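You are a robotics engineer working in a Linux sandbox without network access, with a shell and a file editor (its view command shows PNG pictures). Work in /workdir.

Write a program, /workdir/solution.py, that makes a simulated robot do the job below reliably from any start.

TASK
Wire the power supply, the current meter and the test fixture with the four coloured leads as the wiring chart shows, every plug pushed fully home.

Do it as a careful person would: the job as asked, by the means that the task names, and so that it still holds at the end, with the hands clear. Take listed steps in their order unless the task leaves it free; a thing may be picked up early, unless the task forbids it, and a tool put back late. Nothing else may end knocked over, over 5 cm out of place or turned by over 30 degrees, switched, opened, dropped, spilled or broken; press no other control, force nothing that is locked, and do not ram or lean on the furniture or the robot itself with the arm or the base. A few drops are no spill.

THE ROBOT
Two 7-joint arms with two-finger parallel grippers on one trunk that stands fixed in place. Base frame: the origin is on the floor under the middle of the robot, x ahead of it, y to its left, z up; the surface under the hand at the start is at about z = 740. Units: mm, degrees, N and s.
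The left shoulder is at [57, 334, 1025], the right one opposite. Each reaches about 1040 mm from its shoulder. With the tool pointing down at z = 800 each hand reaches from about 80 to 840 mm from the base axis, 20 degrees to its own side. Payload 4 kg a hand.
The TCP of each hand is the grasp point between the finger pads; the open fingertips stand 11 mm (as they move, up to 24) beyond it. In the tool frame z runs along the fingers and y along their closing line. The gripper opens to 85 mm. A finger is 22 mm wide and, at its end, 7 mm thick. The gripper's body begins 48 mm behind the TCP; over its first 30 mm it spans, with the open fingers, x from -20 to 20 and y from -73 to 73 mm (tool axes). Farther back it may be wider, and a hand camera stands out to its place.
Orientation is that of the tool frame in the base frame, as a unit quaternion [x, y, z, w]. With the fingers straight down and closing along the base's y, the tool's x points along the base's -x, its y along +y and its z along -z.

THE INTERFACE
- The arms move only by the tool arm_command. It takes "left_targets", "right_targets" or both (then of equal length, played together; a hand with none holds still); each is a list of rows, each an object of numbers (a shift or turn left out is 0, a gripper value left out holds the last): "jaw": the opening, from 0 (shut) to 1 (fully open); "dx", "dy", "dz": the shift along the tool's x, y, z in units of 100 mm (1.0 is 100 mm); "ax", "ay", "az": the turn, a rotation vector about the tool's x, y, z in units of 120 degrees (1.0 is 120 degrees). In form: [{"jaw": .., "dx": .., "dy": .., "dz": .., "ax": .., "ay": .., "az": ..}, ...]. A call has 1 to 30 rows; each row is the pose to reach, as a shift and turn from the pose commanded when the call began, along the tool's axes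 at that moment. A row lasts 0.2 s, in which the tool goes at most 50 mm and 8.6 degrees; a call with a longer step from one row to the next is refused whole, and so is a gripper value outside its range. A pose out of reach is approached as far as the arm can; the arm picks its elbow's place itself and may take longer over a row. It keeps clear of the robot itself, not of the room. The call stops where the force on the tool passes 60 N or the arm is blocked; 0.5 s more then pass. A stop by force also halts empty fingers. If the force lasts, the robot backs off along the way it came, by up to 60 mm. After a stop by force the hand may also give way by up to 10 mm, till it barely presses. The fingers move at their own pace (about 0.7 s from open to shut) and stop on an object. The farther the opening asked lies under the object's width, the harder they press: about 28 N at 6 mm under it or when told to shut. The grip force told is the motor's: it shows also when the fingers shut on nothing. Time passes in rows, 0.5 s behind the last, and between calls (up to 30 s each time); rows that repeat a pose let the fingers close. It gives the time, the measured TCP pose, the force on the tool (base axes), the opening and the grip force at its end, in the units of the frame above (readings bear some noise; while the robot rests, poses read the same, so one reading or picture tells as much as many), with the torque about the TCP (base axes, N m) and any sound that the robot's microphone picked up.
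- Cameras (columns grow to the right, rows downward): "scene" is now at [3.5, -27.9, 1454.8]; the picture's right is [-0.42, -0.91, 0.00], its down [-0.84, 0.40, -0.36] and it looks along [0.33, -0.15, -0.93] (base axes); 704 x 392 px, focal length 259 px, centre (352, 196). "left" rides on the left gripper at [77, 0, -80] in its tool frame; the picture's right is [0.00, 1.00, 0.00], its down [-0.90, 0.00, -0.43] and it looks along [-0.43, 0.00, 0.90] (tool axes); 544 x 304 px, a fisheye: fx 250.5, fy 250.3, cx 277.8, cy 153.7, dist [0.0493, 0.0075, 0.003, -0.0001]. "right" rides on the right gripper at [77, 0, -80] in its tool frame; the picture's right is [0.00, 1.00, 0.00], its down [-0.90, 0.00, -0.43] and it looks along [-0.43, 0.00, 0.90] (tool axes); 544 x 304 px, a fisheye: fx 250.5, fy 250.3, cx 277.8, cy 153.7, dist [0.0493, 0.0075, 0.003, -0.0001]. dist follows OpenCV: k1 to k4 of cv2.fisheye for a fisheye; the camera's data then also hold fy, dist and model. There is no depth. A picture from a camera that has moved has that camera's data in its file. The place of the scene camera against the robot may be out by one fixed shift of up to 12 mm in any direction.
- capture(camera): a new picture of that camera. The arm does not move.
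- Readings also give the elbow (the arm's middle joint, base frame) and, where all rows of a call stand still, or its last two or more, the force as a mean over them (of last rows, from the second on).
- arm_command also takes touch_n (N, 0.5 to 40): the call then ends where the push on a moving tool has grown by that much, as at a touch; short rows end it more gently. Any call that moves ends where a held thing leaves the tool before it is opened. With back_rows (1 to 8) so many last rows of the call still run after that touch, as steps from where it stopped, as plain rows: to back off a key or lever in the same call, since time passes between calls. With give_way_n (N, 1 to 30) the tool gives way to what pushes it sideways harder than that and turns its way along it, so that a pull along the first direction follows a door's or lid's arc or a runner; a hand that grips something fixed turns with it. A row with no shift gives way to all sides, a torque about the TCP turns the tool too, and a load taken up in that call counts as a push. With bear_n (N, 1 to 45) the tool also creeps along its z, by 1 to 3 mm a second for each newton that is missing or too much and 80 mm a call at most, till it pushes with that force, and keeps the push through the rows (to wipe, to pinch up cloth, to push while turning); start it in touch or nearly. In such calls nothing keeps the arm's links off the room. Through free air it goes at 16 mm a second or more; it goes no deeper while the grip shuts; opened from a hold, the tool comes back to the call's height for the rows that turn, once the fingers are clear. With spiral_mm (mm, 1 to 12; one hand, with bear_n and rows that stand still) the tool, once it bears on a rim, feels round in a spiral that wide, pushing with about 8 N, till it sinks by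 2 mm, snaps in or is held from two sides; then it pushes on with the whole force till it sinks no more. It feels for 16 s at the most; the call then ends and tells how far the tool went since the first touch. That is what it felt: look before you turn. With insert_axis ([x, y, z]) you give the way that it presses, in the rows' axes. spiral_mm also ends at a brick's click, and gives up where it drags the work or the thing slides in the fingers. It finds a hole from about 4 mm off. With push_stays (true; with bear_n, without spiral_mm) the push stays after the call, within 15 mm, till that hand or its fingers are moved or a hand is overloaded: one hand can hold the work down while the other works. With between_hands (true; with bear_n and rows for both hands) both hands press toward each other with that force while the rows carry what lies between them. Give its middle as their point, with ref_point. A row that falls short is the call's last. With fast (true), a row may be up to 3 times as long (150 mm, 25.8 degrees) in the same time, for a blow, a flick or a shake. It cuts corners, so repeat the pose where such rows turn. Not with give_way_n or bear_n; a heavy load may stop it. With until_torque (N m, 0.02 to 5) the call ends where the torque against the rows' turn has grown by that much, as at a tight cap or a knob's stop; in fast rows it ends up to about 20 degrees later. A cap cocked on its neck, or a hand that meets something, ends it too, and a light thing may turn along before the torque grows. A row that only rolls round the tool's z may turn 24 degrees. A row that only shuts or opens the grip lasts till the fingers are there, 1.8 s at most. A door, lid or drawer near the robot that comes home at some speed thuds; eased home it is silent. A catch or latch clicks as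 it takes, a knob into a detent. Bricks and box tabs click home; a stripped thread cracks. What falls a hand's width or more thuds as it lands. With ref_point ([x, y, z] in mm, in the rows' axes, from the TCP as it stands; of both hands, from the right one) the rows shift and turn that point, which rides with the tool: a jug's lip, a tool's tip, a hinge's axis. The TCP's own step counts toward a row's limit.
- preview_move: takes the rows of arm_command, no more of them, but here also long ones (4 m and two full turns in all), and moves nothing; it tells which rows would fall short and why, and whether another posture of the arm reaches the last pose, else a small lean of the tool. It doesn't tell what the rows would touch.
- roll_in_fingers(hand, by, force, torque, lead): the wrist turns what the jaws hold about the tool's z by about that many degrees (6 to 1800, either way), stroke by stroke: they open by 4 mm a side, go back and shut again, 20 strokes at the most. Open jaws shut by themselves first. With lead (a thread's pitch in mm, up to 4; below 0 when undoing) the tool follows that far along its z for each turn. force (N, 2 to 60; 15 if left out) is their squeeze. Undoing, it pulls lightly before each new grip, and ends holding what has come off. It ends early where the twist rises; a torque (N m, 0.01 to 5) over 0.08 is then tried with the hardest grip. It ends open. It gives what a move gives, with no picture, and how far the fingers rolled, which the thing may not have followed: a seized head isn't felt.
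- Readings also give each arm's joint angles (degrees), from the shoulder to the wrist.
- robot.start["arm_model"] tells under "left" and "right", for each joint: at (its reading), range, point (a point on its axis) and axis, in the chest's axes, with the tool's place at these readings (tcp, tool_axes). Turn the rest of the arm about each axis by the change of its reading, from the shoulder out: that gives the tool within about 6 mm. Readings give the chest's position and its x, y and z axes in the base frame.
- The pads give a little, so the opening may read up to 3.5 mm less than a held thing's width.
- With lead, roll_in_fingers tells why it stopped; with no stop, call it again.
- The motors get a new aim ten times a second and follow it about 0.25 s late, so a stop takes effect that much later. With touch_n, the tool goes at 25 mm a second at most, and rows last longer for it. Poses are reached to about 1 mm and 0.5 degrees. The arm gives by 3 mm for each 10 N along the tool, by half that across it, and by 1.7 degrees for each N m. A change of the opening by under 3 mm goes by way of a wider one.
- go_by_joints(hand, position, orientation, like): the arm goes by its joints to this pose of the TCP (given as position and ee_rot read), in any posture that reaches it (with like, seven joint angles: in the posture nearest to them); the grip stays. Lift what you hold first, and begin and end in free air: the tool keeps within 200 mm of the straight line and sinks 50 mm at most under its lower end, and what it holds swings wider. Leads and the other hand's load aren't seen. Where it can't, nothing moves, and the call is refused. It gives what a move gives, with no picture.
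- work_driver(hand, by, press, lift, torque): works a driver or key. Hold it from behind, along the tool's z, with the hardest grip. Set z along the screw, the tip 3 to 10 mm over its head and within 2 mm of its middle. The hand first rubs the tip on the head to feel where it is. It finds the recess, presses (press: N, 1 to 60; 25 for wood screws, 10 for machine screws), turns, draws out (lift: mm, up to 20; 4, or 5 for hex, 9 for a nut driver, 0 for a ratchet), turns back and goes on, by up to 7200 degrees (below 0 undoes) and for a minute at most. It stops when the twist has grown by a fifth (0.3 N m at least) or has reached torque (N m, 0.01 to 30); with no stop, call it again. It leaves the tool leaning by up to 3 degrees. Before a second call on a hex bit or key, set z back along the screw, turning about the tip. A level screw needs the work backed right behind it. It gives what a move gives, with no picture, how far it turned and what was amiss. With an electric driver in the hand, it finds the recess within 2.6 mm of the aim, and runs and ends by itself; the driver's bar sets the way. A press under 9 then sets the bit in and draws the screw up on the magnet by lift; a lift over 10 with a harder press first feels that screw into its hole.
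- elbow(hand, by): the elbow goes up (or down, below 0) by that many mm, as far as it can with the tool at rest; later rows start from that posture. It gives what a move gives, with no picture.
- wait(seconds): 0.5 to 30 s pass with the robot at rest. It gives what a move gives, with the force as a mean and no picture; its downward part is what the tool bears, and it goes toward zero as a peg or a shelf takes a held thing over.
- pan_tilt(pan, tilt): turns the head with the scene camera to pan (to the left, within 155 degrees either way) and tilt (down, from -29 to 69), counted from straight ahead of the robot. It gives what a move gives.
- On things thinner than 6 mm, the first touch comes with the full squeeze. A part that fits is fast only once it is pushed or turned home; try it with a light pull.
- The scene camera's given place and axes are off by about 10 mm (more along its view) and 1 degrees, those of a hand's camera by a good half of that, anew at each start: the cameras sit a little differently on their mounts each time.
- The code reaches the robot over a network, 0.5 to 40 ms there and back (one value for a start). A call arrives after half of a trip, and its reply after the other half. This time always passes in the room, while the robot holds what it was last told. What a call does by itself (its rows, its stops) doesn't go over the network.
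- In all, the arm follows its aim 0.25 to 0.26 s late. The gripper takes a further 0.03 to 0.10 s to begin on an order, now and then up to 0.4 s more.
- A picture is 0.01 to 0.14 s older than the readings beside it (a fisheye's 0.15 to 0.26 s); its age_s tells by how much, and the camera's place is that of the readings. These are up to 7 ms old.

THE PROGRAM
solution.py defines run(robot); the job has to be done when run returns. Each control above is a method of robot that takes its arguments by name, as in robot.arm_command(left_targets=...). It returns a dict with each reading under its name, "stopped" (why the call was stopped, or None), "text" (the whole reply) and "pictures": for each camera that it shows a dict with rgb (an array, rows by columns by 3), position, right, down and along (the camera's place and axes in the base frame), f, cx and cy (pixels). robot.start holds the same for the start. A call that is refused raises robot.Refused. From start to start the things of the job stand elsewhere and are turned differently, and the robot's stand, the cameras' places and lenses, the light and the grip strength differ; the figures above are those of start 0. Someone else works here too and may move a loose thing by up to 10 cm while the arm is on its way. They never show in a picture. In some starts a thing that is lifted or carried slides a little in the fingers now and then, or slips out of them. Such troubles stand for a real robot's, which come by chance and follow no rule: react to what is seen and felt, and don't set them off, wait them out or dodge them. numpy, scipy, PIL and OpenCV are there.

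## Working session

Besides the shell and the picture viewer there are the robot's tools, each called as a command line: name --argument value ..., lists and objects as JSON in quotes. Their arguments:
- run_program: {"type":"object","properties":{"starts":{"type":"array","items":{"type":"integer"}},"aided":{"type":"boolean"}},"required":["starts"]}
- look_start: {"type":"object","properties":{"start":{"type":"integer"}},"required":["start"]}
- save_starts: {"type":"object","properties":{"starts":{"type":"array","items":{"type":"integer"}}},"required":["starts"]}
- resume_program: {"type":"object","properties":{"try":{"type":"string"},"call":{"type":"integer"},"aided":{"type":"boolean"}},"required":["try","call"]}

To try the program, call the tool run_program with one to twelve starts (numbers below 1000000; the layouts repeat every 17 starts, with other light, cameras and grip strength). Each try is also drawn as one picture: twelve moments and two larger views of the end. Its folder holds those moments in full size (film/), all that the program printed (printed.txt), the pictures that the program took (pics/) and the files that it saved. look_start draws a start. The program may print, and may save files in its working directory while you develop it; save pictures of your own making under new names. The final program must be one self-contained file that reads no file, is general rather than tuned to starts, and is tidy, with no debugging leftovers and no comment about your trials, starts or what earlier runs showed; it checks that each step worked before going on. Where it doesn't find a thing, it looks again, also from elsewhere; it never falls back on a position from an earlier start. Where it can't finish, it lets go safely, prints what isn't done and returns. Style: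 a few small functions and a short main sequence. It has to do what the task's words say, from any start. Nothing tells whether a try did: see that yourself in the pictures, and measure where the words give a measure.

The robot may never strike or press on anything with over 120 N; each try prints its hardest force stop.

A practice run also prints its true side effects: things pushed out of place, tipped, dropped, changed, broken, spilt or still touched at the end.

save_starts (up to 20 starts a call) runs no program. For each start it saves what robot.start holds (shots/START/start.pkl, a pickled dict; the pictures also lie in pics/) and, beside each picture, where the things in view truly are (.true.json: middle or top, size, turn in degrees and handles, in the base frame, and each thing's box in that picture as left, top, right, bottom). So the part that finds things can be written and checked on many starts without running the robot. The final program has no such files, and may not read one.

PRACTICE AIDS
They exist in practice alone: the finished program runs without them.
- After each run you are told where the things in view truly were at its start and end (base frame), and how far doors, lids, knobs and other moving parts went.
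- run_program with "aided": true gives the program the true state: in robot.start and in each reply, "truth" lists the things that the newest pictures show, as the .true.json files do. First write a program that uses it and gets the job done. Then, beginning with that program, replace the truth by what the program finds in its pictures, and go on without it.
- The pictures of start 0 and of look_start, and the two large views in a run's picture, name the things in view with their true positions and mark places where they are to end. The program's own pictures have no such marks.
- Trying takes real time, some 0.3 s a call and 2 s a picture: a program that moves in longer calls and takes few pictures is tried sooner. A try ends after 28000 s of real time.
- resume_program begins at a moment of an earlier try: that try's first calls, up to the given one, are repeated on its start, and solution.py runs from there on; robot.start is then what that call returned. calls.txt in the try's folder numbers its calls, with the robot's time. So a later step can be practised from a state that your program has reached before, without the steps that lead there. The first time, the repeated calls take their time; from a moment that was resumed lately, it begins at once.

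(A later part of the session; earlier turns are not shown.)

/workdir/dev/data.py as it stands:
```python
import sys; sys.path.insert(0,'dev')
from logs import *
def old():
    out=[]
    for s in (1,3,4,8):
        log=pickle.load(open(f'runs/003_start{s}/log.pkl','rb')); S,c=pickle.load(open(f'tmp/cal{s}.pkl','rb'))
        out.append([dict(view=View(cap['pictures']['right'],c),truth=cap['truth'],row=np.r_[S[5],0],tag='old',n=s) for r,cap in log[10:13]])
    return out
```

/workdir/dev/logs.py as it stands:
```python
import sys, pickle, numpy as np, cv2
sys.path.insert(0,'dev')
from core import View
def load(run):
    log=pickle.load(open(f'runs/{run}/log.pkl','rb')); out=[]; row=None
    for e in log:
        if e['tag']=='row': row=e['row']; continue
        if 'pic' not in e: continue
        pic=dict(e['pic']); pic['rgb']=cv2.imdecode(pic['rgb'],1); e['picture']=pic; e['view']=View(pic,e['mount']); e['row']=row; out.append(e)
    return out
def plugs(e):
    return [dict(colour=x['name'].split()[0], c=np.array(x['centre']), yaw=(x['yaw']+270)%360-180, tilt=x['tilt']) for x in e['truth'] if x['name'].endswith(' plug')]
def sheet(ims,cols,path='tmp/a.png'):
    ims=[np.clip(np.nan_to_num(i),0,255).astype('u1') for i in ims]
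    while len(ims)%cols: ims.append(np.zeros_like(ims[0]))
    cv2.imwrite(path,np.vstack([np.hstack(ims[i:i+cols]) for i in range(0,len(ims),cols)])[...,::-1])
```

```bash
cd /workdir && cat src/d_act.py; cat src/z_dev.py; cat build.py; cat dev/brief.py
```

```text
def grasp_pose(row, spot, yaw, pitch=0.0):
    """The tool's pose that takes what lies at a spot, leaning as little as keeps the hand off the instruments."""
    corners = np.array([(x, side * y, z) for side in (-1, 1)
                        for x, y, z in ((-20, 62, -48), (-20, 48, -25), (-14, 30, 0), (-PAD, 17, FINGER))])
    for lean in (10, 17, 24, 31):
        axes = tool_axes(yaw, max(lean + pitch, 0))
        deep = min(8.0, (spot[2] - TABLE - 0.3 - PAD * abs(axes[2, 0])) / -axes[2, 2])
        position = spot - (FINGER - deep) * axes[:, 2]
        points = position + corners @ axes.T
        if np.all((row.out(points) > 2) | (points[:, 2] > TABLE + PANEL_HEIGHT + 3)):
            break
    return position, axes


def laid_flat(plug):
    """The plug as lying on the table, unless it was seen to be clear of it."""
    if plug.middle[2] > TABLE + RADIUS + 4.5 or abs(plug.pitch) > 8:
        return plug
    return Plug(plug.colour, plug.middle * [1, 1, 0] + (TABLE + RADIUS) * UP, plug.yaw)


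def come_over(arm, position, axes, jaw):
    arm.travel(position * [1, 1, 0] + (TABLE + 180) * UP, axes)
    arm.move(position + 55 * UP, axes, step=25, jaw=jaw, rest=2)


def pinch(arm, position, axes, widths):
    """Comes down to a pose by feel and shuts the fingers; tells whether they hold something of such width."""
    arm.move(position + 28 * UP, axes, step=15)
    if not arm.settle_at(position + 28 * UP, axes, 1.0):
        note("  unreached", (arm.position - position).round(1))  # DEV
        return False
    touched = arm.move(position, axes, step=3, touch_n=3.5)
    note("  down", (arm.position - position).round(1), arm.force, bool(touched))  # DEV
    if touched and arm.position[2] > position[2] + 1.5:
        snap(arm, "blocked")  # DEV
        return False
    arm.grip(0)
    note("  shut", arm.opening, arm.force)  # DEV
    return widths[0] < arm.opening < widths[1]


def let_go(arm, jaw=JAW + 2):
    """Opens the fingers a little and lifts them clear."""
    if arm.squeeze > 5:
        arm.grip(max(jaw, arm.opening + 7))
    arm.move(arm.position + 40 * UP, step=12)
    arm.move(arm.position * [1, 1, 0] + (TABLE + 165) * UP)


class Hold:
    """How a plug sits in the fingers: its tip in the tool's axes, and the tool's lean that makes it level."""

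    def __init__(self, arm, plug):
        self.arm, self.colour = arm, plug.colour
        self.tip = arm.axes.T @ (plug.at(0) - arm.position) * [1, 0, 1]
        self.lean = np.degrees(np.arcsin(-arm.axes[2, 0])) - plug.pitch

    def plug(self):
        ahead = self.arm.axes @ tool_axes(0, self.lean)[0]
        middle = self.arm.position + self.arm.axes @ self.tip - MIDDLE * ahead
        return Plug(self.colour, middle, np.degrees(np.arctan2(ahead[1], ahead[0])), np.degrees(np.arcsin(ahead[2])))

    def pose(self, tip, yaw):
        axes = tool_axes(yaw, self.lean)
        return tip - axes @ self.tip, axes

    def back_out(self):
        """Draws the plug backward from under a cable that lies across its pin and would ride up with it."""
        self.arm.move(self.arm.position + 3 * UP)
        self.arm.move(self.arm.position - 32 * heading(self.plug().yaw), step=5, touch_n=5)
        note("  backed", self.arm.opening, self.arm.force)  # DEV

    def carry(self, tip, yaw):
        """Lifts the plug over the other cables and takes it over a place; tells whether it got there.

        It stops if the lead is caught."""
        arm, tip = self.arm, tip * [1, 1, 0] + (TABLE + 61) * UP
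        stopped = arm.move(arm.position + (tip - self.plug().at(0))[2] * UP, step=15, touch_n=4)
        stopped = stopped or arm.move(*self.pose(tip, yaw), step=24, rest=2, touch_n=4)
        if stopped: note("  caught", arm.force, arm.opening)  # DEV
        return not stopped and arm.opening > 9.5

    def lay_down(self, row, place):
        """Lays the plug, if it is still held, at a place on the table; or as near to it as its lead allows."""
        if self.arm.opening > 3:
            self.arm.move(self.arm.position - max(25 - row.out(self.plug().at(0)), 0) * row.ahead, step=5)
            self.carry(place.at(0), place.yaw)
            self.arm.move(self.arm.position + (TABLE + RADIUS + 1 - self.plug().middle[2]) * UP, step=4, touch_n=3.5)
            note("  laid", (self.plug().middle - row.at(0, 0, -35)).round())  # DEV

    def check(self, row):
        """Looks how far the plug has slid in the fingers; tells whether it can still be plugged in."""
        view, meant = self.arm.look().find_colours(row), self.plug()
        seen = max((fit_plug([view], meant.changed([slide, 0, 0, 0, 0]), (5, 2, 0.01, 2, 10), (49, 4.5))
                    for slide in (0, -9, 9)), key=lambda plug: plug.score)
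        slid, tipped = (seen.middle - meant.middle) @ meant.axis + 0.7, seen.pitch - 3
        tag("held", colour=self.colour, plug=meant.__dict__)  # DEV
        note("  held", round(seen.score, 2), round(slid, 1), round(tipped), self.arm.opening, truth_of(meant))  # DEV
        if seen.score < 0.7:
            return True
        self.tip += slid * self.arm.axes.T @ meant.axis
        return -4.5 < slid < 8 and abs(tipped) < 10


def push_home(hold, row):
    """Pushes the held plug in till it snaps home or sinks no more; tells whether it is in that deep."""
    arm, depth = hold.arm, -np.inf
    for force in (18, 26, 26):
        arm.command([{}] * 2, bear_n=force, spiral_mm=5, insert_axis=(arm.axes.T @ row.ahead).tolist())
        before, depth = depth, -row.out(hold.plug().at(0))
        note("  pushed", force, round(depth, 1), "snap" if arm.snapped else "", arm.opening)  # DEV
        if arm.snapped or depth - before < 0.7 or not 6 < depth < PIN + 4:
            break
    return arm.snapped or abs(depth - PIN) < 3


def insert(hold, row, socket):
    """Takes the held plug to its socket and plugs it in; tells whether it is in."""
    arm = hold.arm

    def pose(out, up):
        return hold.pose(row.at(out, SOCKETS[socket], up + 1.0), row.yaw)

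    if not hold.carry(row.at(55, SOCKETS[socket]), row.yaw) or not hold.check(row):
        return False
    if arm.move(*pose(8, 22), step=20, touch_n=4) or arm.move(*pose(8, 0), step=10, touch_n=4):
        return False
    if not arm.settle_at(*pose(8, 0), 0.5) or arm.opening < 9.5:
        return False
    snap(arm, "front", colour=hold.colour, plug=hold.plug().__dict__)  # DEV
    arm.move(*pose(-5, 0), step=1.3, touch_n=5)
    note("  entered", round(-row.out(hold.plug().at(0)), 1), arm.force)  # DEV
    return arm.opening > 9.5 and push_home(hold, row)


class Wiring:
    """The job's state: the arm at work, where a grasp went wrong, and the sockets where a plug went home."""

    def __init__(self, arms, row):
        self.arms, self.arm, self.row = arms, arms[0], row
        self.troubles, self.felt, self.pushed_again, self.laid_aside = [], set(), [], 0
        self.shifts = itertools.cycle(((70, 40), (0, -50), (70, -40), (0, 50)))

    def survey(self):
        """Looks over the table, and again from elsewhere if a plug isn't found."""
        survey = Survey(look_from_above(self.arm, self.row, (0, 0)), self.row, self.felt)
        if survey.count < 8:
            note("  missing", len(survey.seated), len(survey.loose))  # DEV
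            other = Survey(look_from_above(self.arm, self.row, next(self.shifts)), self.row, self.felt)
            survey = max(survey, other, key=lambda s: s.count)
        return survey

    def choose_arm(self, *poses):
        """Puts the arm to work that reaches all these poses best; tells whether one does."""
        margins = {arm: min(arm.posture(*pose)[1] for pose in poses) for arm in self.arms}
        best = max(margins, key=margins.get)
        note("  margins", np.round(list(margins.values())))  # DEV
        if margins[best] > 0 and margins[self.arm] < min(22, margins[best] - 8):
            self.arm.park()
            self.arm = best
        return margins[best] > 0

    def pick_up(self, survey, plug, goal):
        """Takes a loose plug with a hand that also reaches its goal; returns the hold, or None."""
        row, meant = self.row, laid_flat(plug)
        pose = grasp_pose(row, meant.at(GRIP), meant.yaw, meant.pitch)
        if not self.choose_arm(pose, grasp_pose(row, goal.at(GRIP), goal.yaw)):
            return None
        come_over(self.arm, *pose, JAW)
        seen = fit_plug([self.arm.look().find_colours(row)], meant, (8, 8, 0.01, 10, 0.01))
        tag("hover", colour=plug.colour, plug=seen.__dict__)  # DEV
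        note("  hover", round(seen.score, 2), (seen.middle - meant.middle).round(1), round(seen.yaw - meant.yaw))  # DEV
        if seen.score < 0.65 or seen.distance(meant) > 10:
            return None
        if not pinch(self.arm, *grasp_pose(row, seen.at(GRIP), seen.yaw, seen.pitch), (10, 14.5)):
            return None
        hold = Hold(self.arm, seen)
        if clutter(survey.without(plug), plug.at(6), plug.yaw, 0).sum() > 0.1:
            hold.back_out()
        return hold

    def plug_in(self, survey, plug, socket):
        """Plugs a loose plug into a socket, or else lays it back; tells whether it snapped home."""
        hold = self.pick_up(survey, plug, self.row.home(plug.colour, socket))
        self.arm.snapped = False
        if hold:
            place = hold.plug()
            if not insert(hold, self.row, socket):
                snap(self.arm, "failed", colour=plug.colour)  # DEV
                hold.lay_down(self.row, place)
        let_go(self.arm)
        return self.arm.snapped

    def lay_aside(self, survey, plug):
        """Moves a plug away from where other leads are going to lie."""
        place = free_place(survey, plug)
        hold = self.pick_up(survey, plug, place)
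        if hold:
            hold.lay_down(self.row, place)
        let_go(self.arm)
        self.laid_aside += 1

    def push_again(self, survey, socket):
        """Pushes a plug that stands in its socket; tells whether it is home. A stuck one is plugged in anew."""
        row, plug = self.row, survey.seated[socket]
        stuck = socket in self.pushed_again and survey.gaps()[socket] > 2.2
        pose, done = grasp_pose(row, plug.at(GRIP + 1), row.yaw), False
        self.pushed_again.append(socket)
        self.choose_arm(pose)
        come_over(self.arm, *pose, JAW)
        if pinch(self.arm, *pose, (10, 14.5)):
            hold, self.arm.snapped = Hold(self.arm, plug), False
            if stuck:
                self.arm.move(self.arm.position - 45 * row.ahead, step=5)
            done = insert(hold, row, socket) if stuck else push_home(hold, row)
            if stuck and not done:
                hold.lay_down(row, free_place(survey, plug))
        let_go(self.arm)
        return done

    def draw_clear(self, survey, plug):
        """Draws a plug out from under other cables, or out of an awkward place, by its own cable."""
        spot, yaw, shift = plan_drag(survey, plug, self.troubles)
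        self.troubles.append(spot)
        spot[2] -= 1
        for position, axes in (grasp_pose(self.row, spot, yaw), grasp_pose(self.row, spot, yaw + 180)):
            if self.choose_arm((position, axes), (position + shift, axes)):
                come_over(self.arm, position, axes, 14)
                snap(self.arm, "cable")  # DEV
                if pinch(self.arm, position, axes, (1.2, 9)):
                    self.arm.move(position + 0.2 * shift + 5 * UP, step=5)
                    self.arm.move(position + shift + 3 * UP, step=5, touch_n=4)
                    snap(self.arm, "dragged")  # DEV
                let_go(self.arm, 14)
                break

    def move_next(self, survey, moves):
        """Makes the first of the planned moves, after clearing what would be in the way of the plan."""
        def covered(plug):
            return survey.covers[plug].sum() > 0.15 or survey.buried(plug.at(GRIP)) > 0.8

        plug, socket, _ = moves[0]
        threatened = [other for other, _, risk in moves[1:] if risk > 0.7 and not covered(other)]
        if threatened and self.laid_aside < 4:
            note("ASIDE", threatened[0].colour, (threatened[0].middle - self.row.middle).round())  # DEV
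            return self.lay_aside(survey, threatened[0])
        note("TAKE", plug.colour, (plug.middle - self.row.middle).round(), round(plug.yaw), socket)  # DEV
        self.felt.discard(socket)
        if covered(plug) != (failures_at(plug.middle, self.troubles) % 3 == 2):
            self.draw_clear(survey, plug)
        elif self.plug_in(survey, plug, socket):
            return self.felt.add(socket)
        note("  FAILED")  # DEV
        self.troubles.append(plug.middle)

    def step(self, survey, doubtful):
        """Does the next thing that a survey shows to be needed."""
        moves = plan_order(survey, self.troubles)
        socket = min(doubtful, key=self.pushed_again.count, default=None)
        if moves:
            self.move_next(survey, moves)
        elif socket and self.pushed_again.count(socket) < 5 and self.push_again(survey, socket):
            self.felt.add(socket)

    def finish(self):
        """Looks and acts in turn; returns the sockets that aren't done at the last look."""
        for rounds_left in range(ROUNDS, -1, -1):
            survey = self.survey()
            doubtful = [socket for socket, gap in survey.gaps().items()
                        if socket not in self.felt or gap > (0.9 if self.pushed_again.count(socket) < 2 else 2.2)]
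            missing = doubtful + [socket for socket in WIRED if socket not in survey.seated]
            note("SURVEY", len(survey.seated), doubtful, stamp())  # DEV
            if not missing or not rounds_left:
                return missing
            try:
                self.step(survey, doubtful)
            except self.arm.robot.Refused:
                note("REFUSED STEP")  # DEV
                let_go(self.arm)


def run(robot):
    arms = [Arm(robot, "left"), Arm(robot, "right")]
    row = locate_sockets(arms)
    missing = Wiring(arms, row).finish() if row else WIRED
    for arm in arms:
        arm.park()
    if missing:
        print("Not done: no plug is known to be home in " + ", ".join(missing) + ".")
    else:
        print("All four leads are plugged in as the chart shows.")

# ---- development logging ----
import pickle, traceback, time
np.set_printoptions(precision=1, suppress=True, linewidth=200, legacy='1.25')
LOG, STATE = [], {}
def note(*a, quiet=False):
    if 'out' not in STATE: STATE['out'] = open('out.txt', 'w'); STATE['all'] = open('all.txt', 'w')
    print(*a, file=STATE['all'], flush=True)
    if not quiet: print(*a, file=STATE['out'], flush=True)
def stamp(): return 'call %d t=%.0f' % (STATE['spy'].n, STATE['spy'].time)
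def tag(name, **info): LOG[-1].update(tag=name, **info)
def snap(arm, name, **info):
    if SNAPS or name not in ('front', 'cable'): arm.look(); tag(name, **info)
def truth_of(plug):
    T = [x for x in LOG[-1]['truth'] or [] if x['name'] == plug.colour + ' plug']
    if not T: return ''
    q = min(T, key=lambda x: np.linalg.norm(x['centre'] - plug.at(23))); d = q['centre'] - plug.at(23)
    return 'true', np.array([d @ plug.axis, d @ plug.across, d[2]]), round((q['yaw'] + 270 - plug.yaw) % 360 - 180), q['tilt']
class Spy:
    def __init__(self, robot):
        self.r = robot; self.start = robot.start; self.Refused = robot.Refused; self.n = 0; self.time = 0
    def __getattr__(self, name):
        def f(**kw):
            r = getattr(self.r, name)(**kw); self.n += 1; self.time = r.get('time', self.time)
            extra = [l[:130] for l in r['text'].split('\n') if not l.startswith(('time', 'left_', 'right_', 'chest', 'head', 'left joints', 'right joints', 'taken', 'stops so far'))]
            if extra: note('    #', self.n, name, extra, quiet=all(('as much as was asked' in l or 'sank and bears' in l or l == 'heard: snap') for l in extra))
            self.last = r
            return r
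        return f
_look = Arm.look
def look(arm):
    v = _look(arm); pic = dict(v.picture); pic['rgb'] = cv2.imencode('.png', np.asarray(pic['rgb']))[1]
    LOG.append(dict(tag='', n=arm.robot.n, pic=pic, mount=arm.mount, truth=arm.robot.last.get('truth'), p=arm.position, R=arm.axes, w=arm.opening, side=arm.side))
    return v
Arm.look = look
_locate = locate_sockets
def locate_sockets(arms):
    if PRESET:
        row = Row(np.array(PRESET[:3]), PRESET[3]); arms[1].mount, arms[0].mount = np.array(PRESET[4:]).reshape(2, 6)
        if arms[0].position[2] < 900: arms[0].move(arms[0].position * [1, 1, 0] + 910 * UP)
        if arms[1].position[2] < 900: arms[1].move(arms[1].position * [1, 1, 0] + 910 * UP)
        if abs(arms[1].position[1] + 480) > 30: arms.reverse()
    else: row = _locate(arms)
    if row: LOG.append(dict(tag='row', row=np.r_[row.middle, row.yaw]))
    return row
_run = run
def run(robot):
    STATE['spy'] = Spy(robot)
    try: _run(STATE['spy'])
    except Exception: note(traceback.format_exc()); raise
    finally: note('END', stamp()); pickle.dump(LOG, open('log.pkl', 'wb'))
import sys,os,re
mode=sys.argv[1]
s=''.join(open(f'src/{f}').read() for f in sorted(os.listdir('src')) if f[0] in 'abcd' and f.endswith('.py'))
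if mode=='final':
    s=''.join(l for l in s.splitlines(True) if not l.rstrip().endswith('# DEV'))
else:
    preset=None
    if len(sys.argv)>2:
        l=[l for l in open(f'runs/{sys.argv[2]}/out.txt') if l.startswith('row')][0]; preset=eval(l[l.index('['):l.index(']')+1])
    s+=open('src/z_dev.py').read()+f"SNAPS = {mode=='snaps'}\nPRESET = {preset}\n"
    if preset: s+="_n=note\n"+f"def locate_sockets(arms,f=locate_sockets):\n    note('row',PRESET); return f(arms)\n"
compile(s,'solution.py','exec'); open('solution.py','w').write(s); print(len(s.splitlines()),'lines')
import sys,re
# one line per attempt
for run in sys.argv[1:]:
    print('==',run); line=''
    for l in open(f'runs/{run}/out.txt'):
        l=l.rstrip(); s=l.strip()
        s=re.sub(r"'stops so far[^']*'(, )?",'',s)
        if s.endswith(' []') and s.startswith('#'): continue
        if s.startswith('SURVEY'): 
            if line: print(line)
            m=s.split(); line=f"c{m[-2]} {m[-1]} n{m[1]}"+('' if '[]' in s else ' '+s[s.index('['):s.index(']')+1])
        elif s.startswith('loose'): line+=' cl'+''.join('%s%.1f,'%(p[0][:3],sum(p[5].values())) for p in eval(s[6:]) if sum(p[5].values())>.15)
        elif s.startswith('TAKE'): line+=' '+re.sub(r'\s+',' ',s[5:].replace('.',''))
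        elif s.startswith('hover'): line+=' h'+s.split()[1]
        elif s.startswith('down'): line+=' BLOCK'+s[5:] if 'True' in s else ''
        elif s.startswith('shut'): line+=' w'+s.split()[1]
        elif s.startswith('held'):
            m=s.split(); t=re.search(r"array\((.*?)\), (-?\d+), (\d+)",s); line+=f" H{m[1]}/{m[2]}/{m[3]}"
            if t:
                v=eval(t[1])
                if max(map(abs,v))>2 or abs(int(t[3])-90)>3: line+=f'T{v}{t[3]}'.replace(' ','')
        elif s.startswith('entered'): line+=' e'+s.split()[1]
        elif s.startswith('pushed'): m=s.split(); line+=f" p{m[2]}"+('S' if 'snap' in s else '!')
        elif s.startswith('#'):
            t=re.search(r'first touch: \[(.*?)\]',s)
            if t: v=eval(t[1]); line+=f' o{v[1]},{v[2]}'
            elif 'out of reach' in s: line+=' REACH'+s.split()[1]
            else: line+=' '+s[:140]
        elif s.startswith(('plan','margins','seat','row','one')): pass
        else: line+=' '+s[:120]
    print(line)
```

```bash
cd /workdir && python3 build.py dev && cp -r src tmp/src_010 && ls runs | tail -5
```

```text
1002 lines
009_start37
009_start38
009_start39
009_start40
009_start41
```

run_program --starts '[42,47,51,52,53,54]'

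```text
start 42: the program ran to its end; ended at 431 s after 240 calls; force stops 0; side effects: none; picture: runs/010_start42/film.png
truly, at the start (base frame, mm): blue lead middle [343.0, 136.0, 744.0]; blue plug middle [466.0, 172.0, 746.0], turned -89.0 degrees; blue plug middle [466.0, 94.0, 746.0], turned -92.0 degrees; red lead middle [340.0, 63.0, 742.0]; red plug middle [465.0, 30.0, 746.0], turned -122.0 degrees; red plug middle [423.0, -36.0, 746.0], turned -122.0 degrees; black lead middle [383.0, -87.0, 743.0]; black plug middle [508.0, -56.0, 746.0], turned -94.0 degrees; black plug middle [503.0, -134.0, 746.0], turned -94.0 degrees; yellow lead middle [390.0, -119.0, 742.0]; yellow plug middle [524.0, -89.0, 746.0], turned -89.0 degrees; yellow plug middle [501.0, -166.0, 746.0], turned -95.0 degrees; flash module middle [454.0, 290.0, 767.0], turned -90.0 degrees; thumb nut middle [394.0, 260.0, 764.0], turned -90.0 degrees; large heat sink middle [555.0, 285.0, 755.0], turned -90.0 degrees; thumb nut middle [348.0, 260.0, 764.0], turned -90.0 degrees
truly, at the end (base frame, mm): blue lead middle [443.0, -17.0, 774.0]; blue plug middle [547.0, -133.0, 776.0], turned -90.0 degrees; blue plug middle [547.0, 93.0, 776.0], turned -90.0 degrees; red lead middle [441.0, 25.0, 764.0]; red plug middle [547.0, 127.0, 776.0], turned -90.0 degrees; red plug middle [547.0, -3.0, 776.0], turned -90.0 degrees; black lead middle [460.0, -60.0, 767.0]; black plug middle [547.0, -167.0, 776.0], turned -90.0 degrees; black plug middle [547.0, 59.0, 776.0], turned -90.0 degrees; yellow lead middle [431.0, -118.0, 758.0]; yellow plug middle [547.0, -37.0, 776.0], turned -90.0 degrees; yellow plug middle [547.0, -201.0, 776.0], turned -90.0 degrees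; brown mailer left wall top middle [414.0, -464.0, 741.0], turned to 0.0 degrees (shut 90.0, open 0.0); brown mailer left outer wall middle [414.0, -497.0, 741.0], turned to -0.0 degrees (shut 90.0, open 0.0); mainboard middle [485.0, 465.0, 762.0], turned -90.0 degrees; brown mailer left inner wall middle [414.0, -432.0, 741.0], turned to 0.0 degrees (shut 90.0, open 0.0)
truly, parts that move: brown mailer left inner wall turns from 90 (shut) to 0 (open) degrees: 0 at the start, 0 to 0 on the way, 0 at the end; brown mailer left wall top turns from 90 (shut) to 0 (open) degrees: 0 at the start, 0 to 0 on the way, 0 at the end; brown mailer left outer wall turns from 90 (shut) to 0 (open) degrees: -0 at the start, -0 to -0 on the way, -0 at the end; brown mailer left back ear turns from 90 (shut) to 0 (open) degrees: 0 at the start, 0 to 0 on the way, 0 at the end
All four leads are plugged in as the chart shows.

start 47: the program ran to its end; ended at 396 s after 224 calls; force stops 0; side effects: none; picture: runs/010_start47/film.png
truly, at the start (base frame, mm): blue lead middle [335.0, 158.0, 743.0]; blue plug middle [426.0, 260.0, 746.0], turned -53.0 degrees; blue plug middle [452.0, 186.0, 746.0], turned -57.0 degrees; red lead middle [321.0, 83.0, 744.0]; red plug middle [458.0, 103.0, 746.0], turned -96.0 degrees; red plug middle [429.0, 37.0, 746.0], turned -90.0 degrees; black lead middle [306.0, -97.0, 746.0]; black plug middle [400.0, -12.0, 746.0], turned -65.0 degrees; black plug middle [433.0, -83.0, 746.0], turned -65.0 degrees; yellow lead middle [235.0, -119.0, 742.0]; yellow plug middle [363.0, -135.0, 746.0], turned -115.0 degrees; yellow plug middle [330.0, -206.0, 746.0], turned -115.0 degrees; large heat sink middle [505.0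, 335.0, 755.0], turned -90.0 degrees; flash module middle [404.0, 340.0, 767.0], turned -90.0 degrees; thumb nut middle [344.0, 310.0, 764.0], turned -90.0 degrees; clock cell middle [358.0, 366.0, 758.0], turned -90.0 degrees
truly, at the end (base frame, mm): blue lead middle [394.0, 36.0, 765.0]; blue plug middle [497.0, -83.0, 776.0], turned -90.0 degrees; blue plug middle [497.0, 143.0, 776.0], turned -90.0 degrees; red lead middle [391.0, 76.0, 761.0]; red plug middle [497.0, 177.0, 776.0], turned -90.0 degrees; red plug middle [497.0, 47.0, 776.0], turned -90.0 degrees; black lead middle [389.0, -5.0, 761.0]; black plug middle [497.0, 109.0, 776.0], turned -90.0 degrees; black plug middle [498.0, -117.0, 776.0], turned -90.0 degrees; yellow lead middle [381.0, -68.0, 758.0]; yellow plug middle [497.0, 13.0, 776.0], turned -90.0 degrees; yellow plug middle [497.0, -151.0, 776.0], turned -90.0 degrees; mainboard middle [435.0, 515.0, 762.0], turned -90.0 degrees; brown mailer left back ear middle [446.0, -456.0, 741.0], turned to 0.0 degrees (shut 90.0, open 0.0); brown mailer left outer wall middle [364.0, -447.0, 741.0], turned to -0.0 degrees (shut 90.0, open 0.0); flash module middle [404.0, 340.0, 767.0], turned -90.0 degrees
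truly, parts that move: brown mailer left back ear turns from 90 (shut) to 0 (open) degrees: 0 at the start, 0 to 0 on the way, 0 at the end; brown mailer left outer wall turns from 90 (shut) to 0 (open) degrees: -0 at the start, -0 to -0 on the way, -0 at the end; brown mailer left wall top turns from 90 (shut) to 0 (open) degrees: 0 at the start, 0 to 0 on the way, 0 at the end; brown mailer back wall turns from 90 (shut) to 0 (open) degrees: -0 at the start, -0 to -0 on the way, -0 at the end; brown mailer left inner wall turns from 90 (shut) to 0 (open) degrees: 0 at the start, 0 to 0 on the way, 0 at the end
All four leads are plugged in as the chart shows.

start 51: the program ran to its end; ended at 447 s after 237 calls; force stops 0; side effects: none; picture: runs/010_start51/film.png
truly, at the start (base frame, mm): blue lead middle [294.0, 209.0, 742.0]; blue plug middle [423.0, 216.0, 746.0], turned -104.0 degrees; blue plug middle [403.0, 140.0, 746.0], turned -104.0 degrees; red lead middle [324.0, 88.0, 742.0]; red plug middle [453.0, 102.0, 746.0], turned -101.0 degrees; red plug middle [437.0, 26.0, 746.0], turned -101.0 degrees; black lead middle [246.0, 11.0, 742.0]; black plug middle [373.0, -8.0, 746.0], turned -116.0 degrees; black plug middle [339.0, -78.0, 746.0], turned -116.0 degrees; yellow lead middle [327.0, -172.0, 742.0]; yellow plug middle [402.0, -68.0, 746.0], turned -53.0 degrees; yellow plug middle [449.0, -130.0, 746.0], turned -53.0 degrees; large heat sink middle [505.0, 335.0, 755.0], turned -90.0 degrees; flash module middle [404.0, 340.0, 767.0], turned -90.0 degrees; thumb nut middle [344.0, 310.0, 764.0], turned -90.0 degrees; clock cell middle [358.0, 366.0, 758.0], turned -90.0 degrees
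truly, at the end (base frame, mm): blue lead middle [394.0, 37.0, 765.0]; blue plug middle [497.0, -83.0, 776.0], turned -90.0 degrees; blue plug middle [497.0, 143.0, 776.0], turned -90.0 degrees; red lead middle [390.0, 76.0, 760.0]; red plug middle [497.0, 177.0, 776.0], turned -90.0 degrees; red plug middle [497.0, 47.0, 776.0], turned -90.0 degrees; black lead middle [389.0, -2.0, 759.0]; black plug middle [497.0, 109.0, 776.0], turned -90.0 degrees; black plug middle [498.0, -117.0, 776.0], turned -90.0 degrees; yellow lead middle [400.0, -72.0, 760.0]; yellow plug middle [498.0, -151.0, 776.0], turned -90.0 degrees; yellow plug middle [497.0, 13.0, 776.0], turned -90.0 degrees; mainboard middle [435.0, 515.0, 762.0], turned -90.0 degrees; brown mailer left back ear middle [446.0, -456.0, 741.0], turned to 0.0 degrees (shut 90.0, open 0.0); brown mailer left outer wall middle [364.0, -447.0, 741.0], turned to -0.0 degrees (shut 90.0, open 0.0); flash module middle [404.0, 340.0, 767.0], turned -90.0 degrees
truly, parts that move: brown mailer left inner wall turns from 90 (shut) to 0 (open) degrees: 0 at the start, 0 to 0 on the way, 0 at the end; brown mailer left back ear turns from 90 (shut) to 0 (open) degrees: 0 at the start, 0 to 0 on the way, 0 at the end; brown mailer left outer wall turns from 90 (shut) to 0 (open) degrees: -0 at the start, -0 to -0 on the way, -0 at the end; brown mailer left wall top turns from 90 (shut) to 0 (open) degrees: 0 at the start, 0 to 0 on the way, 0 at the end; brown mailer back wall turns from 90 (shut) to 0 (open) degrees: -0 at the start, -0 to -0 on the way, -0 at the end
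All four leads are plugged in as the chart shows.

start 52: the program ran to its end; ended at 1475 s after 638 calls; force stops 0; side effects: none; picture: runs/010_start52/film.png
truly, at the start (base frame, mm): blue lead middle [419.0, 115.0, 744.0]; blue plug middle [522.0, 190.0, 746.0], turned -74.0 degrees; blue plug middle [550.0, 114.0, 746.0], turned -75.0 degrees; red lead middle [400.0, 116.0, 743.0]; red plug middle [526.0, 153.0, 746.0], turned -86.0 degrees; red plug middle [521.0, 73.0, 746.0], turned -94.0 degrees; black lead middle [308.0, 99.0, 740.0]; black plug middle [443.0, 114.0, 746.0], turned -96.0 degrees; black plug middle [415.0, 45.0, 746.0], turned -96.0 degrees; yellow lead middle [416.0, -59.0, 742.0]; yellow plug middle [542.0, -86.0, 746.0], turned -120.0 degrees; yellow plug middle [504.0, -153.0, 746.0], turned -120.0 degrees; remote middle [600.0, -237.0, 748.0], turned -4.0 degrees; cartridge middle [590.0, -330.0, 748.0], turned -86.0 degrees; brown mailer left inner wall middle [464.0, -332.0, 741.0], turned to 0.0 degrees (shut 90.0, open 0.0); brown mailer left wall top middle [464.0, -364.0, 741.0], turned to 0.0 degrees (shut 90.0, open 0.0)
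truly, at the end (base frame, mm): blue lead middle [471.0, 165.0, 753.0]; blue plug middle [597.0, 193.0, 776.0], turned -90.0 degrees; blue plug middle [515.0, 237.0, 748.0], turned 7.0 degrees; red lead middle [490.0, 155.0, 758.0]; red plug middle [597.0, 97.0, 776.0], turned -90.0 degrees; red plug middle [597.0, 227.0, 776.0], turned -90.0 degrees; black lead middle [489.0, 47.0, 758.0]; black plug middle [597.0, 159.0, 776.0], turned -90.0 degrees; black plug middle [597.0, -67.0, 776.0], turned -90.0 degrees; yellow lead middle [501.0, -21.0, 760.0]; yellow plug middle [597.0, -101.0, 776.0], turned -90.0 degrees; yellow plug middle [597.0, 63.0, 776.0], turned -90.0 degrees; processor middle [406.0, 414.0, 761.0], turned -90.0 degrees; clock cell middle [458.0, 416.0, 758.0], turned -90.0 degrees; thumb nut middle [398.0, 360.0, 764.0], turned -90.0 degrees; thumb nut middle [444.0, 360.0, 764.0], turned -90.0 degrees
truly, parts that move: brown mailer left inner wall turns from 90 (shut) to 0 (open) degrees: 0 at the start, 0 to 0 on the way, 0 at the end; brown mailer left wall top turns from 90 (shut) to 0 (open) degrees: 0 at the start, 0 to 0 on the way, 0 at the end; brown mailer front wall turns from 90 (shut) to 0 (open) degrees: 0 at the start, 0 to 0 on the way, 0 at the end; brown mailer left front ear turns from 90 (shut) to 0 (open) degrees: -0 at the start, -0 to -0 on the way, -0 at the end; brown mailer left outer wall turns from 90 (shut) to 0 (open) degrees: -0 at the start, -0 to -0 on the way, -0 at the end
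Not done: no plug is known to be home in fixture 5 V.

start 53: the program ran to its end; ended at 390 s after 209 calls; force stops 0; side effects: none; picture: runs/010_start53/film.png
truly, at the start (base frame, mm): blue lead middle [374.0, 174.0, 742.0]; blue plug middle [503.0, 180.0, 746.0], turned -105.0 degrees; blue plug middle [482.0, 105.0, 746.0], turned -105.0 degrees; red lead middle [408.0, 9.0, 742.0]; red plug middle [526.0, 63.0, 746.0], turned -83.0 degrees; red plug middle [536.0, -14.0, 746.0], turned -83.0 degrees; black lead middle [347.0, -38.0, 743.0]; black plug middle [462.0, 20.0, 746.0], turned -81.0 degrees; black plug middle [475.0, -57.0, 746.0], turned -81.0 degrees; yellow lead middle [328.0, -157.0, 742.0]; yellow plug middle [452.0, -121.0, 746.0], turned -92.0 degrees; yellow plug middle [449.0, -199.0, 746.0], turned -92.0 degrees; thumb nut middle [444.0, 260.0, 764.0], turned -90.0 degrees; thumb nut middle [398.0, 260.0, 764.0], turned -90.0 degrees; remote middle [600.0, -337.0, 748.0], turned -4.0 degrees; flash module middle [504.0, 290.0, 767.0], turned -90.0 degrees
truly, at the end (base frame, mm): blue lead middle [499.0, -19.0, 767.0]; blue plug middle [597.0, -133.0, 776.0], turned -90.0 degrees; blue plug middle [597.0, 93.0, 776.0], turned -90.0 degrees; red lead middle [478.0, 61.0, 757.0]; red plug middle [597.0, 127.0, 776.0], turned -90.0 degrees; red plug middle [597.0, -3.0, 776.0], turned -90.0 degrees; black lead middle [491.0, -52.0, 764.0]; black plug middle [597.0, -167.0, 776.0], turned -90.0 degrees; black plug middle [597.0, 59.0, 776.0], turned 90.0 degrees; yellow lead middle [480.0, -113.0, 762.0]; yellow plug middle [597.0, -37.0, 776.0], turned -90.0 degrees; yellow plug middle [597.0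, -201.0, 776.0], turned -90.0 degrees; brown mailer left front ear middle [382.0, -507.0, 741.0], turned to -0.0 degrees (shut 90.0, open 0.0); brown mailer left wall top middle [464.0, -464.0, 741.0], turned to 0.0 degrees (shut 90.0, open 0.0); brown mailer left outer wall middle [464.0, -497.0, 741.0], turned to -0.0 degrees (shut 90.0, open 0.0); brown mailer left inner wall middle [464.0, -432.0, 741.0], turned to 0.0 degrees (shut 90.0, open 0.0)
truly, parts that move: brown mailer left inner wall turns from 90 (shut) to 0 (open) degrees: 0 at the start, 0 to 0 on the way, 0 at the end; brown mailer left front ear turns from 90 (shut) to 0 (open) degrees: -0 at the start, -0 to -0 on the way, -0 at the end; brown mailer left wall top turns from 90 (shut) to 0 (open) degrees: 0 at the start, 0 to 0 on the way, 0 at the end; brown mailer left outer wall turns from 90 (shut) to 0 (open) degrees: -0 at the start, -0 to -0 on the way, -0 at the end
All four leads are plugged in as the chart shows.

start 54: the program ran to its end; ended at 436 s after 237 calls; force stops 0; side effects: none; picture: runs/010_start54/film.png
truly, at the start (base frame, mm): blue lead middle [329.0, 331.0, 742.0]; blue plug middle [458.0, 333.0, 746.0], turned -106.0 degrees; blue plug middle [436.0, 259.0, 746.0], turned -106.0 degrees; red lead middle [272.0, 138.0, 742.0]; red plug middle [382.0, 206.0, 746.0], turned -76.0 degrees; red plug middle [402.0, 130.0, 746.0], turned -76.0 degrees; black lead middle [307.0, 21.0, 742.0]; black plug middle [419.0, 85.0, 746.0], turned -77.0 degrees; black plug middle [436.0, 9.0, 746.0], turned -77.0 degrees; yellow lead middle [342.0, -95.0, 742.0]; yellow plug middle [463.0, -52.0, 746.0], turned -88.0 degrees; yellow plug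 middle [466.0, -130.0, 746.0], turned -88.0 degrees; flash module middle [404.0, 440.0, 767.0], turned -90.0 degrees; thumb nut middle [344.0, 410.0, 764.0], turned -90.0 degrees; clock cell middle [358.0, 466.0, 758.0], turned -90.0 degrees; large heat sink middle [505.0, 435.0, 755.0], turned -90.0 degrees
truly, at the end (base frame, mm): blue lead middle [394.0, 137.0, 765.0]; blue plug middle [497.0, 17.0, 776.0], turned -90.0 degrees; blue plug middle [497.0, 243.0, 776.0], turned -90.0 degrees; red lead middle [390.0, 176.0, 760.0]; red plug middle [497.0, 277.0, 776.0], turned -90.0 degrees; red plug middle [497.0, 147.0, 776.0], turned -90.0 degrees; black lead middle [389.0, 97.0, 759.0]; black plug middle [497.0, 209.0, 776.0], turned -90.0 degrees; black plug middle [497.0, -17.0, 776.0], turned -90.0 degrees; yellow lead middle [400.0, 27.0, 761.0]; yellow plug middle [497.0, -51.0, 776.0], turned -90.0 degrees; yellow plug middle [497.0, 113.0, 776.0], turned -90.0 degrees; flash module middle [404.0, 440.0, 767.0], turned -90.0 degrees; thumb nut middle [344.0, 410.0, 764.0], turned -90.0 degrees; brown mailer back wall middle [447.0, -465.0, 741.0], turned to -0.0 degrees (shut 90.0, open 0.0); processor middle [306.0, 464.0, 761.0], turned -90.0 degrees
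truly, parts that move: brown mailer back wall turns from 90 (shut) to 0 (open) degrees: -0 at the start, -0 to -0 on the way, -0 at the end; brown mailer right back ear turns from 90 (shut) to 0 (open) degrees: 0 at the start, 0 to 0 on the way, 0 at the end; brown mailer lid turns from 90 (shut) to 0 (open) degrees: 0 at the start, 0 to 0 on the way, 0 at the end; brown mailer left inner wall turns from 90 (shut) to 0 (open) degrees: 0 at the start, 0 to 0 on the way, 0 at the end
All four leads are plugged in as the chart shows.
```

```bash
cd /workdir && python3 dev/brief.py 010_start52 010_start42 010_start51 | cut -c1-260
```

```text
== 010_start52
c31 t=57 n0 cl ASIDE blue [-64.  48. -28.] h0.98 w12.4 laid [-112.  210.    7.]
c50 t=95 n0 clbla1.5, blue [-88 133 -30] -3 supply 5 V h0.98 w12.7 H0.86/0.3/3 e4.3 o0.2,0.3 p15.9S
c74 t=135 n1 clbla1.7, red [-63 24 -29] -18 supply 12 V h0.98 w11.8 H0.88/0.3/2 e4.7 o0.2,0.7 p15.6S
c96 t=181 n2 clbla1.3, yellow [ -70 -144 -31] -30 fixture 12 V h0.98 w12.2 H0.92/1.2/1 e3.7 o0.2,0.5 p15.0S
c118 t=217 n3 clbla1.3, black [-137 89 -30] -32 fixture GND drag 28 0.34 [-22. -40.   0.] 2.14 w2.2 FAILED
c136 t=251 n3 clbla5.0, black [-147 110 -29] 5 fixture GND drag 18 0.22 [-66. -25.   0.] 0.55 w2.2 FAILED
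c151 t=279 n3 clbla2.9, ASIDE blue [-94. 184. -26.] h0.99 w12.3 laid [-111.  209.    7.]
c170 t=321 n3 clbla3.8, black [-196 -17 -32] -19 fixture GND h0.92 w11.8 H0.95/1.0/-2 e4.1 o0.3,0.5 p14.7S
c192 t=372 n4 clbla2.4, red [-55 98 -29] -49 meter AMP h0.98 w12.2 H0.89/1.5/6 e0.9 o0.5,-0.6 p16.6S
c216 t=414 n5 clbla3.0, yellow [ -97 -229 -31] -13 meter COM h0.99 w12.2 H0.9/2.0/3 e3.7 o0.2,-0.4 p16.1S
c239 t=461 n6 clbla3.1, blue [-98 222 -26] 60 fixture 5 V h0.99 w12.3 H0.88/2.2/-4 e2.8 o0.6,1.3 p11.1! o-0.2,-1.4 p11.4! laid [-99. 223.   6.] FAILED
c268 t=550 n6 clbla1.5, black [-146 65 -30] 48 supply GND drag 12 0.18 [-58. -75.   0.] -0.94 w2.5 FAILED
c283 t=579 n6 cl black [-200 41 -30] 59 supply GND h0.96 w12.3 H0.95/0.8/-1 e3.9 o-0.1,0.6 p15.8S
c306 t=623 n7 cl blue [-96 215 -27] 87 fixture 5 V h0.97 w12.5 H0.86/3.4/-8 e5.1 o-0.6,5.4 p9.4! o0.7,4.5 p9.5! laid [-97. 216.   6.] FAILED
c335 t=714 n7 cl blue [-96 209 -26] 94 fixture 5 V drag 4 1.2 [-44.  10.   0.] 0.23 w1.4 FAILED
c352 t=742 n7 cl blue [-113 208 -26] 110 fixture 5 V h0.97 w12.6 H0.83/2.5/-9 e4.4 o1.0,4.3 p9.2! o5.9,1.3 p8.8! laid [-113.  209.    6.] FAILED
c381 t=844 n7 cl blue [-111 204 -25] 114 fixture 5 V h0.96 w12.4 H0.85/3.1/-10 laid [-111.  207.    7.] FAILED
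c402 t=902 n7 cl blue [-109 201 -26] 116 fixture 5 V drag 22 1.26 [-23.  39.   0.] 0.47 w2.6 FAILED
c418 t=933 n7 cl blue [-101 198 -25] 125 fixture 5 V h0.95 w12.4 backed 12.4 [ 0.5  1.3 -0.2] H0.81/3.2/-8 e5.2 o1.1,7.0 p10.9! o-0.2,3.7 p10.1! laid [-90. 171.   6.] FAILED
c450 t=1030 n7 clblu0.3, blue [-88 167 -24] 118 fixture 5 V drag 8 3.56 [-94.  13.   0.] 2.0 BLOCK[-0. -0.  5.] [1.3 0.7 2.3] True FAILED
c462 t=1057 n7 cl blue [-89 169 -16] 109 fixture 5 V h0.87 w12.3 H0.74/-6.0/-18 laid [-87. 169.  21.] FAILED
c484 t=1116 n7 cl blue [-88 177 -24] 112 fixture 5 V h0.94 w12.6 H0.85/3.2/-16 laid [-87. 176.  11.] FAILED
c505 t=1175 n7 cl blue [-86 174 -25] 110 fixture 5 V drag 4 3.59 [ -3. -95.   0.] 2.33 BLOCK[-0.2 -0.5  6.8] [ 0.5 -0.1  2.5] True FAILED
c516 t=1198 n7 cl blue [-86 174 -25] 111 fixture 5 V drag 4 3.78 [-94. -13.   0.] 2.39 BLOCK[0.1 0.5 7.2] [-0.4 -0.6  1.9] True FAILED
c530 t=1225 n7 cl blue [-85 175 -26] 112 fixture 5 V h0.94 w12.1 H0.87/2.1/-11 laid [-86. 176.   6.] FAILED
c551 t=1284 n7 cl blue [-86 173 -26] 109 fixture 5 V drag 8 3.86 [-93.  21.   0.] 1.45 w3.2 FAILED
c567 t=1315 n7 cl blue [-88 180 -26] 108 fixture 5 V h0.94 w12.1 H0.79/7.2/-12 laid [-88. 182.   6.] FAILED
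c588 t=1370 n7 cl blue [-87 173 -27] 106 fixture 5 V drag 48 3.1 [-93.  21.   0.] 1.27 w2.3 FAILED
c604 t=1403 n7 clblu2.2, blue [-104 134 -14] 111 fixture 5 V drag 4 2.94 [-93.  18.   0.] 2.17 w3.0 FAILED
c621 t=1439 n7 clblu0.7, blue [-97 156 -27] 94 fixture 5 V drag 24 2.65 [-57.  76.   0.] 2.41 w3.2 FAILED
c637 t=1470 n7 END call 638 t=1475
== 010_start42
c31 t=53 n0 clred0.2, ASIDE black [-60. -97. -31.] h0.96 w12.0 backed 12.0 [ 0.2 -0.1  0.4] laid [ -79. -211.    6.]
c50 t=90 n0 cl yellow [ -53 -130 -30] 7 fixture 12 V h0.98 w12.2 H0.93/1.1/1 e4.9 o0.2,0.5 p15.5S
c73 t=129 n1 cl black [-59 -21 -30] 13 fixture GND h0.98 BLOCK[-0.3  0.7 -0.4] [ 0.3 -0.3  1.1] True w12.1 H0.95/1.4/-2 e4.0 o0.8,0.8 p15.7S
c98 t=173 n2 cl blue [-98 131 -30] -2 supply 5 V h0.98 w12.3 H0.87/0.2/3 e1.0 o0.0,0.7 p15.3S
c120 t=209 n3 cl red [-98 71 -29] -32 supply 12 V h0.98 BLOCK[ 1.  -0.2 -0.3] [ 0.8 -0.4  1.1] True w12.3 H0.91/0.4/3 e5.3 o0.1,0.3 p16.1S
c142 t=248 n4 cl red [-138 3 -29] -47 meter AMP h0.98 BLOCK[ 0.2  0.5 -0.4] [0.1 0.9 0.3] True w12.5 H0.91/0.1/3 e5.1 o0.0,0.4 p15.8S
c166 t=288 n5 cl yellow [-37 -53 -30] 5 meter COM h0.98 w12.5 backed 12.5 [ 1.4  0.3 -1.7] H0.92/1.2/3 e4.2 o0.1,0.6 p16.4S
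c193 t=330 n6 cl black [ -78 -213 -29] -8 supply GND h0.93 w12.4 H0.95/1.1/-2 e3.9 o-0.3,-0.2 p16.9S
c216 t=378 n7 cl blue [-45 235 -29] 1 fixture 5 V h0.98 w12.3 H0.91/0.5/2 e0.8 o0.6,0.5 p15.6S
c239 t=426 n8 END call 240 t=431
== 010_start51
c31 t=54 n0 cl ASIDE yellow [ -63. -148.  -29.] h0.98 w12.4 laid [ -80. -210.    6.]
c48 t=86 n0 cl yellow [-110 -86 -31] 30 fixture 12 V h0.99 w12.0 H0.93/0.4/3 e3.4 o-0.4,0.8 p15.3S
c72 t=127 n1 cl blue [-111 130 -29] -14 supply 5 V h0.98 w12.2 H0.89/0.8/3 e3.8 o0.8,0.3 p17.0S
c96 t=171 n2 cl red [-61 91 -30] -12 supply 12 V h0.98 w12.3 H0.91/0.8/1 e3.7 o0.9,0.8 p17.2S
c119 t=209 n3 cl red [-75 14 -30] -22 meter AMP h0.98 w12.2 H0.91/0.9/1 e4.5 o0.6,0.4 p16.7S
c142 t=246 n4 cl black [-138 -18 -32] -26 supply GND h0.97 w11.8 H0.95/1.3/-2 e4.6 o0.8,0.4 p17.3S
c166 t=287 n5 cl black [-169 -88 -32] -61 fixture GND h0.97 w12.3 H0.95/2.6/2 e1.7 o1.3,-1.7 p17.3S
c189 t=332 n6 cl yellow [ -69 -216 -32] 12 meter COM h0.99 w12.5 H0.88/1.5/4 e3.3 o-0.1,-0.1 p16.9S
c213 t=384 n7 cl blue [-57 224 -29] -1 fixture 5 V h0.98 w12.1 H0.88/1.3/2 e3.9 o0.8,0.1 p16.3S
c236 t=441 n8 END call 237 t=448
```

```bash
cd /workdir && cat dev/tops.py; cat dev/show.py; cat dev/lib.py; python3 dev/tops.py 010_start52 3 31 50 74 118 151 170 192 239 268 283 306 352
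```

```text
# tops.py RUN cols calls...: ortho crops of surveys
exec(open('dev/lib.py').read())
run=sys.argv[1]; S=surveys(run); ims=[]
for es in ([min(S,key=lambda es:abs(es[1]['n']-int(n))) for n in sys.argv[3:]] or S):
    row=Row(es[0]['row'][:3],es[0]['row'][3]); e=max(es,key=lambda e:e['p'][1]*(1 if len(sys.argv)<4 or sys.argv[3][0]!='+' else -1)); v=mk(e,row)
    P=grid(row.at(0,0,-25),(np.arange(25,-275,-1.6),row.ahead),(np.arange(290,-290,-1.6),row.left))
    im=np.ascontiguousarray(np.clip(np.nan_to_num(v.sample(P,v.rgb)),0,255).astype('u1')); cv2.putText(im,str(es[1]['n']),(4,180),0,.5,(255,0,255),1); ims.append(im)
sheet(ims,int(sys.argv[2]))
# usage: show.py run cols scale sel...   sel: call numbers or tag[:from-to]; scale>1 crops the middle
import sys; sys.path.insert(0,'dev')
from logs import *
L=load(sys.argv[1]); cols=int(sys.argv[2]); sc=float(sys.argv[3]); ims=[]
for sel in sys.argv[4:]:
    if sel[0].isdigit(): E=[min(L,key=lambda e:abs(e['n']-int(sel)))]
    else:
        t,_,r=sel.partition(':'); a,b=map(int,r.split('-')) if r else (0,9999); E=[e for e in L if e['tag'] in t.split(',') and a<=e['n']<=b]
    for e in E:
        im=cv2.rotate(e['view'].picture['rgb'],cv2.ROTATE_180)
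        if sc>1: im=im[30:210,176:356]
        im=cv2.resize(im,None,fx=sc,fy=sc,interpolation=cv2.INTER_CUBIC if sc>1 else cv2.INTER_AREA)
        cv2.putText(im,f"{e['n']} {e['tag']}",(4,14),0,.5,(0,255,0),1); ims.append(im)
sheet(ims,cols); print(len(ims))
import sys,time,pickle,numpy as np,cv2
sys.path.insert(0,'dev')
from data import old,load,plugs,sheet
N=[]
def note(*a,quiet=False): N.append(a)
import os
exec(''.join(open(f'src/{f}').read() for f in sorted(os.listdir('src')) if f[0] in 'abcd' and f.endswith('.py')))
np.set_printoptions(precision=1,suppress=True,linewidth=200,legacy='1.25')
def mk(e,row,**k):
    v=View(e['view'].picture,np.zeros(6)); v.position=e['view'].position; v.axes=e['view'].axes; return v.find_colours(row,**k)
def oldsets():
    L=load('005_start15'); sv=[e for e in L if e['tag']=='survey']
    return [o[1:] for o in old()]+[sv[i:i+2] for i in range(0,len(sv),2)]
def ortho(row,h=4,s=1.4):
    return grid(row.at(0,0,h-35),(np.arange(30,-300,-s),row.ahead),(np.arange(380,-380,-s),row.left))
def surveys(run):
    L=load(run); sv=[e for e in L if e['tag']=='survey']; return [sv[i:i+2] for i in range(0,len(sv)-1,2)]
def mksurvey(es,felt=()):
    row=Row(es[0]['row'][:3],es[0]['row'][3]); return Survey([mk(e,row) for e in es],row,felt)
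def at(run,n): return min(surveys(run),key=lambda es:abs(es[1]['n']-n))
def draw(s,drag=None):
    row=s.row; P=ortho(row); v=s.views[0]; im=np.ascontiguousarray(np.clip(np.nan_to_num(v.sample(P,v.rgb)),0,255).astype('u1'))
    px=lambda p:(int(round((380-(p-row.middle)@row.left)/1.4)),int(round((30+row.out(p))/1.4)))
    for p in s.loose:
        cv2.circle(im,px(p.at(0)),2,(0,255,0),-1); cv2.putText(im,'%.2f'%s.covers[p].sum(),px(p.at(70)+12*row.left*-.5),0,.35,(255,255,255) if s.covers[p].sum()<.25 else (255,0,255),1)
    if drag:
        p,(spot,yaw,shift)=drag; cv2.arrowedLine(im,px(spot),px(spot+shift),(0,255,0),1); cv2.line(im,px(p.at(15)+shift),px(p.at(47)+shift),(0,255,255),2)
    return im
```

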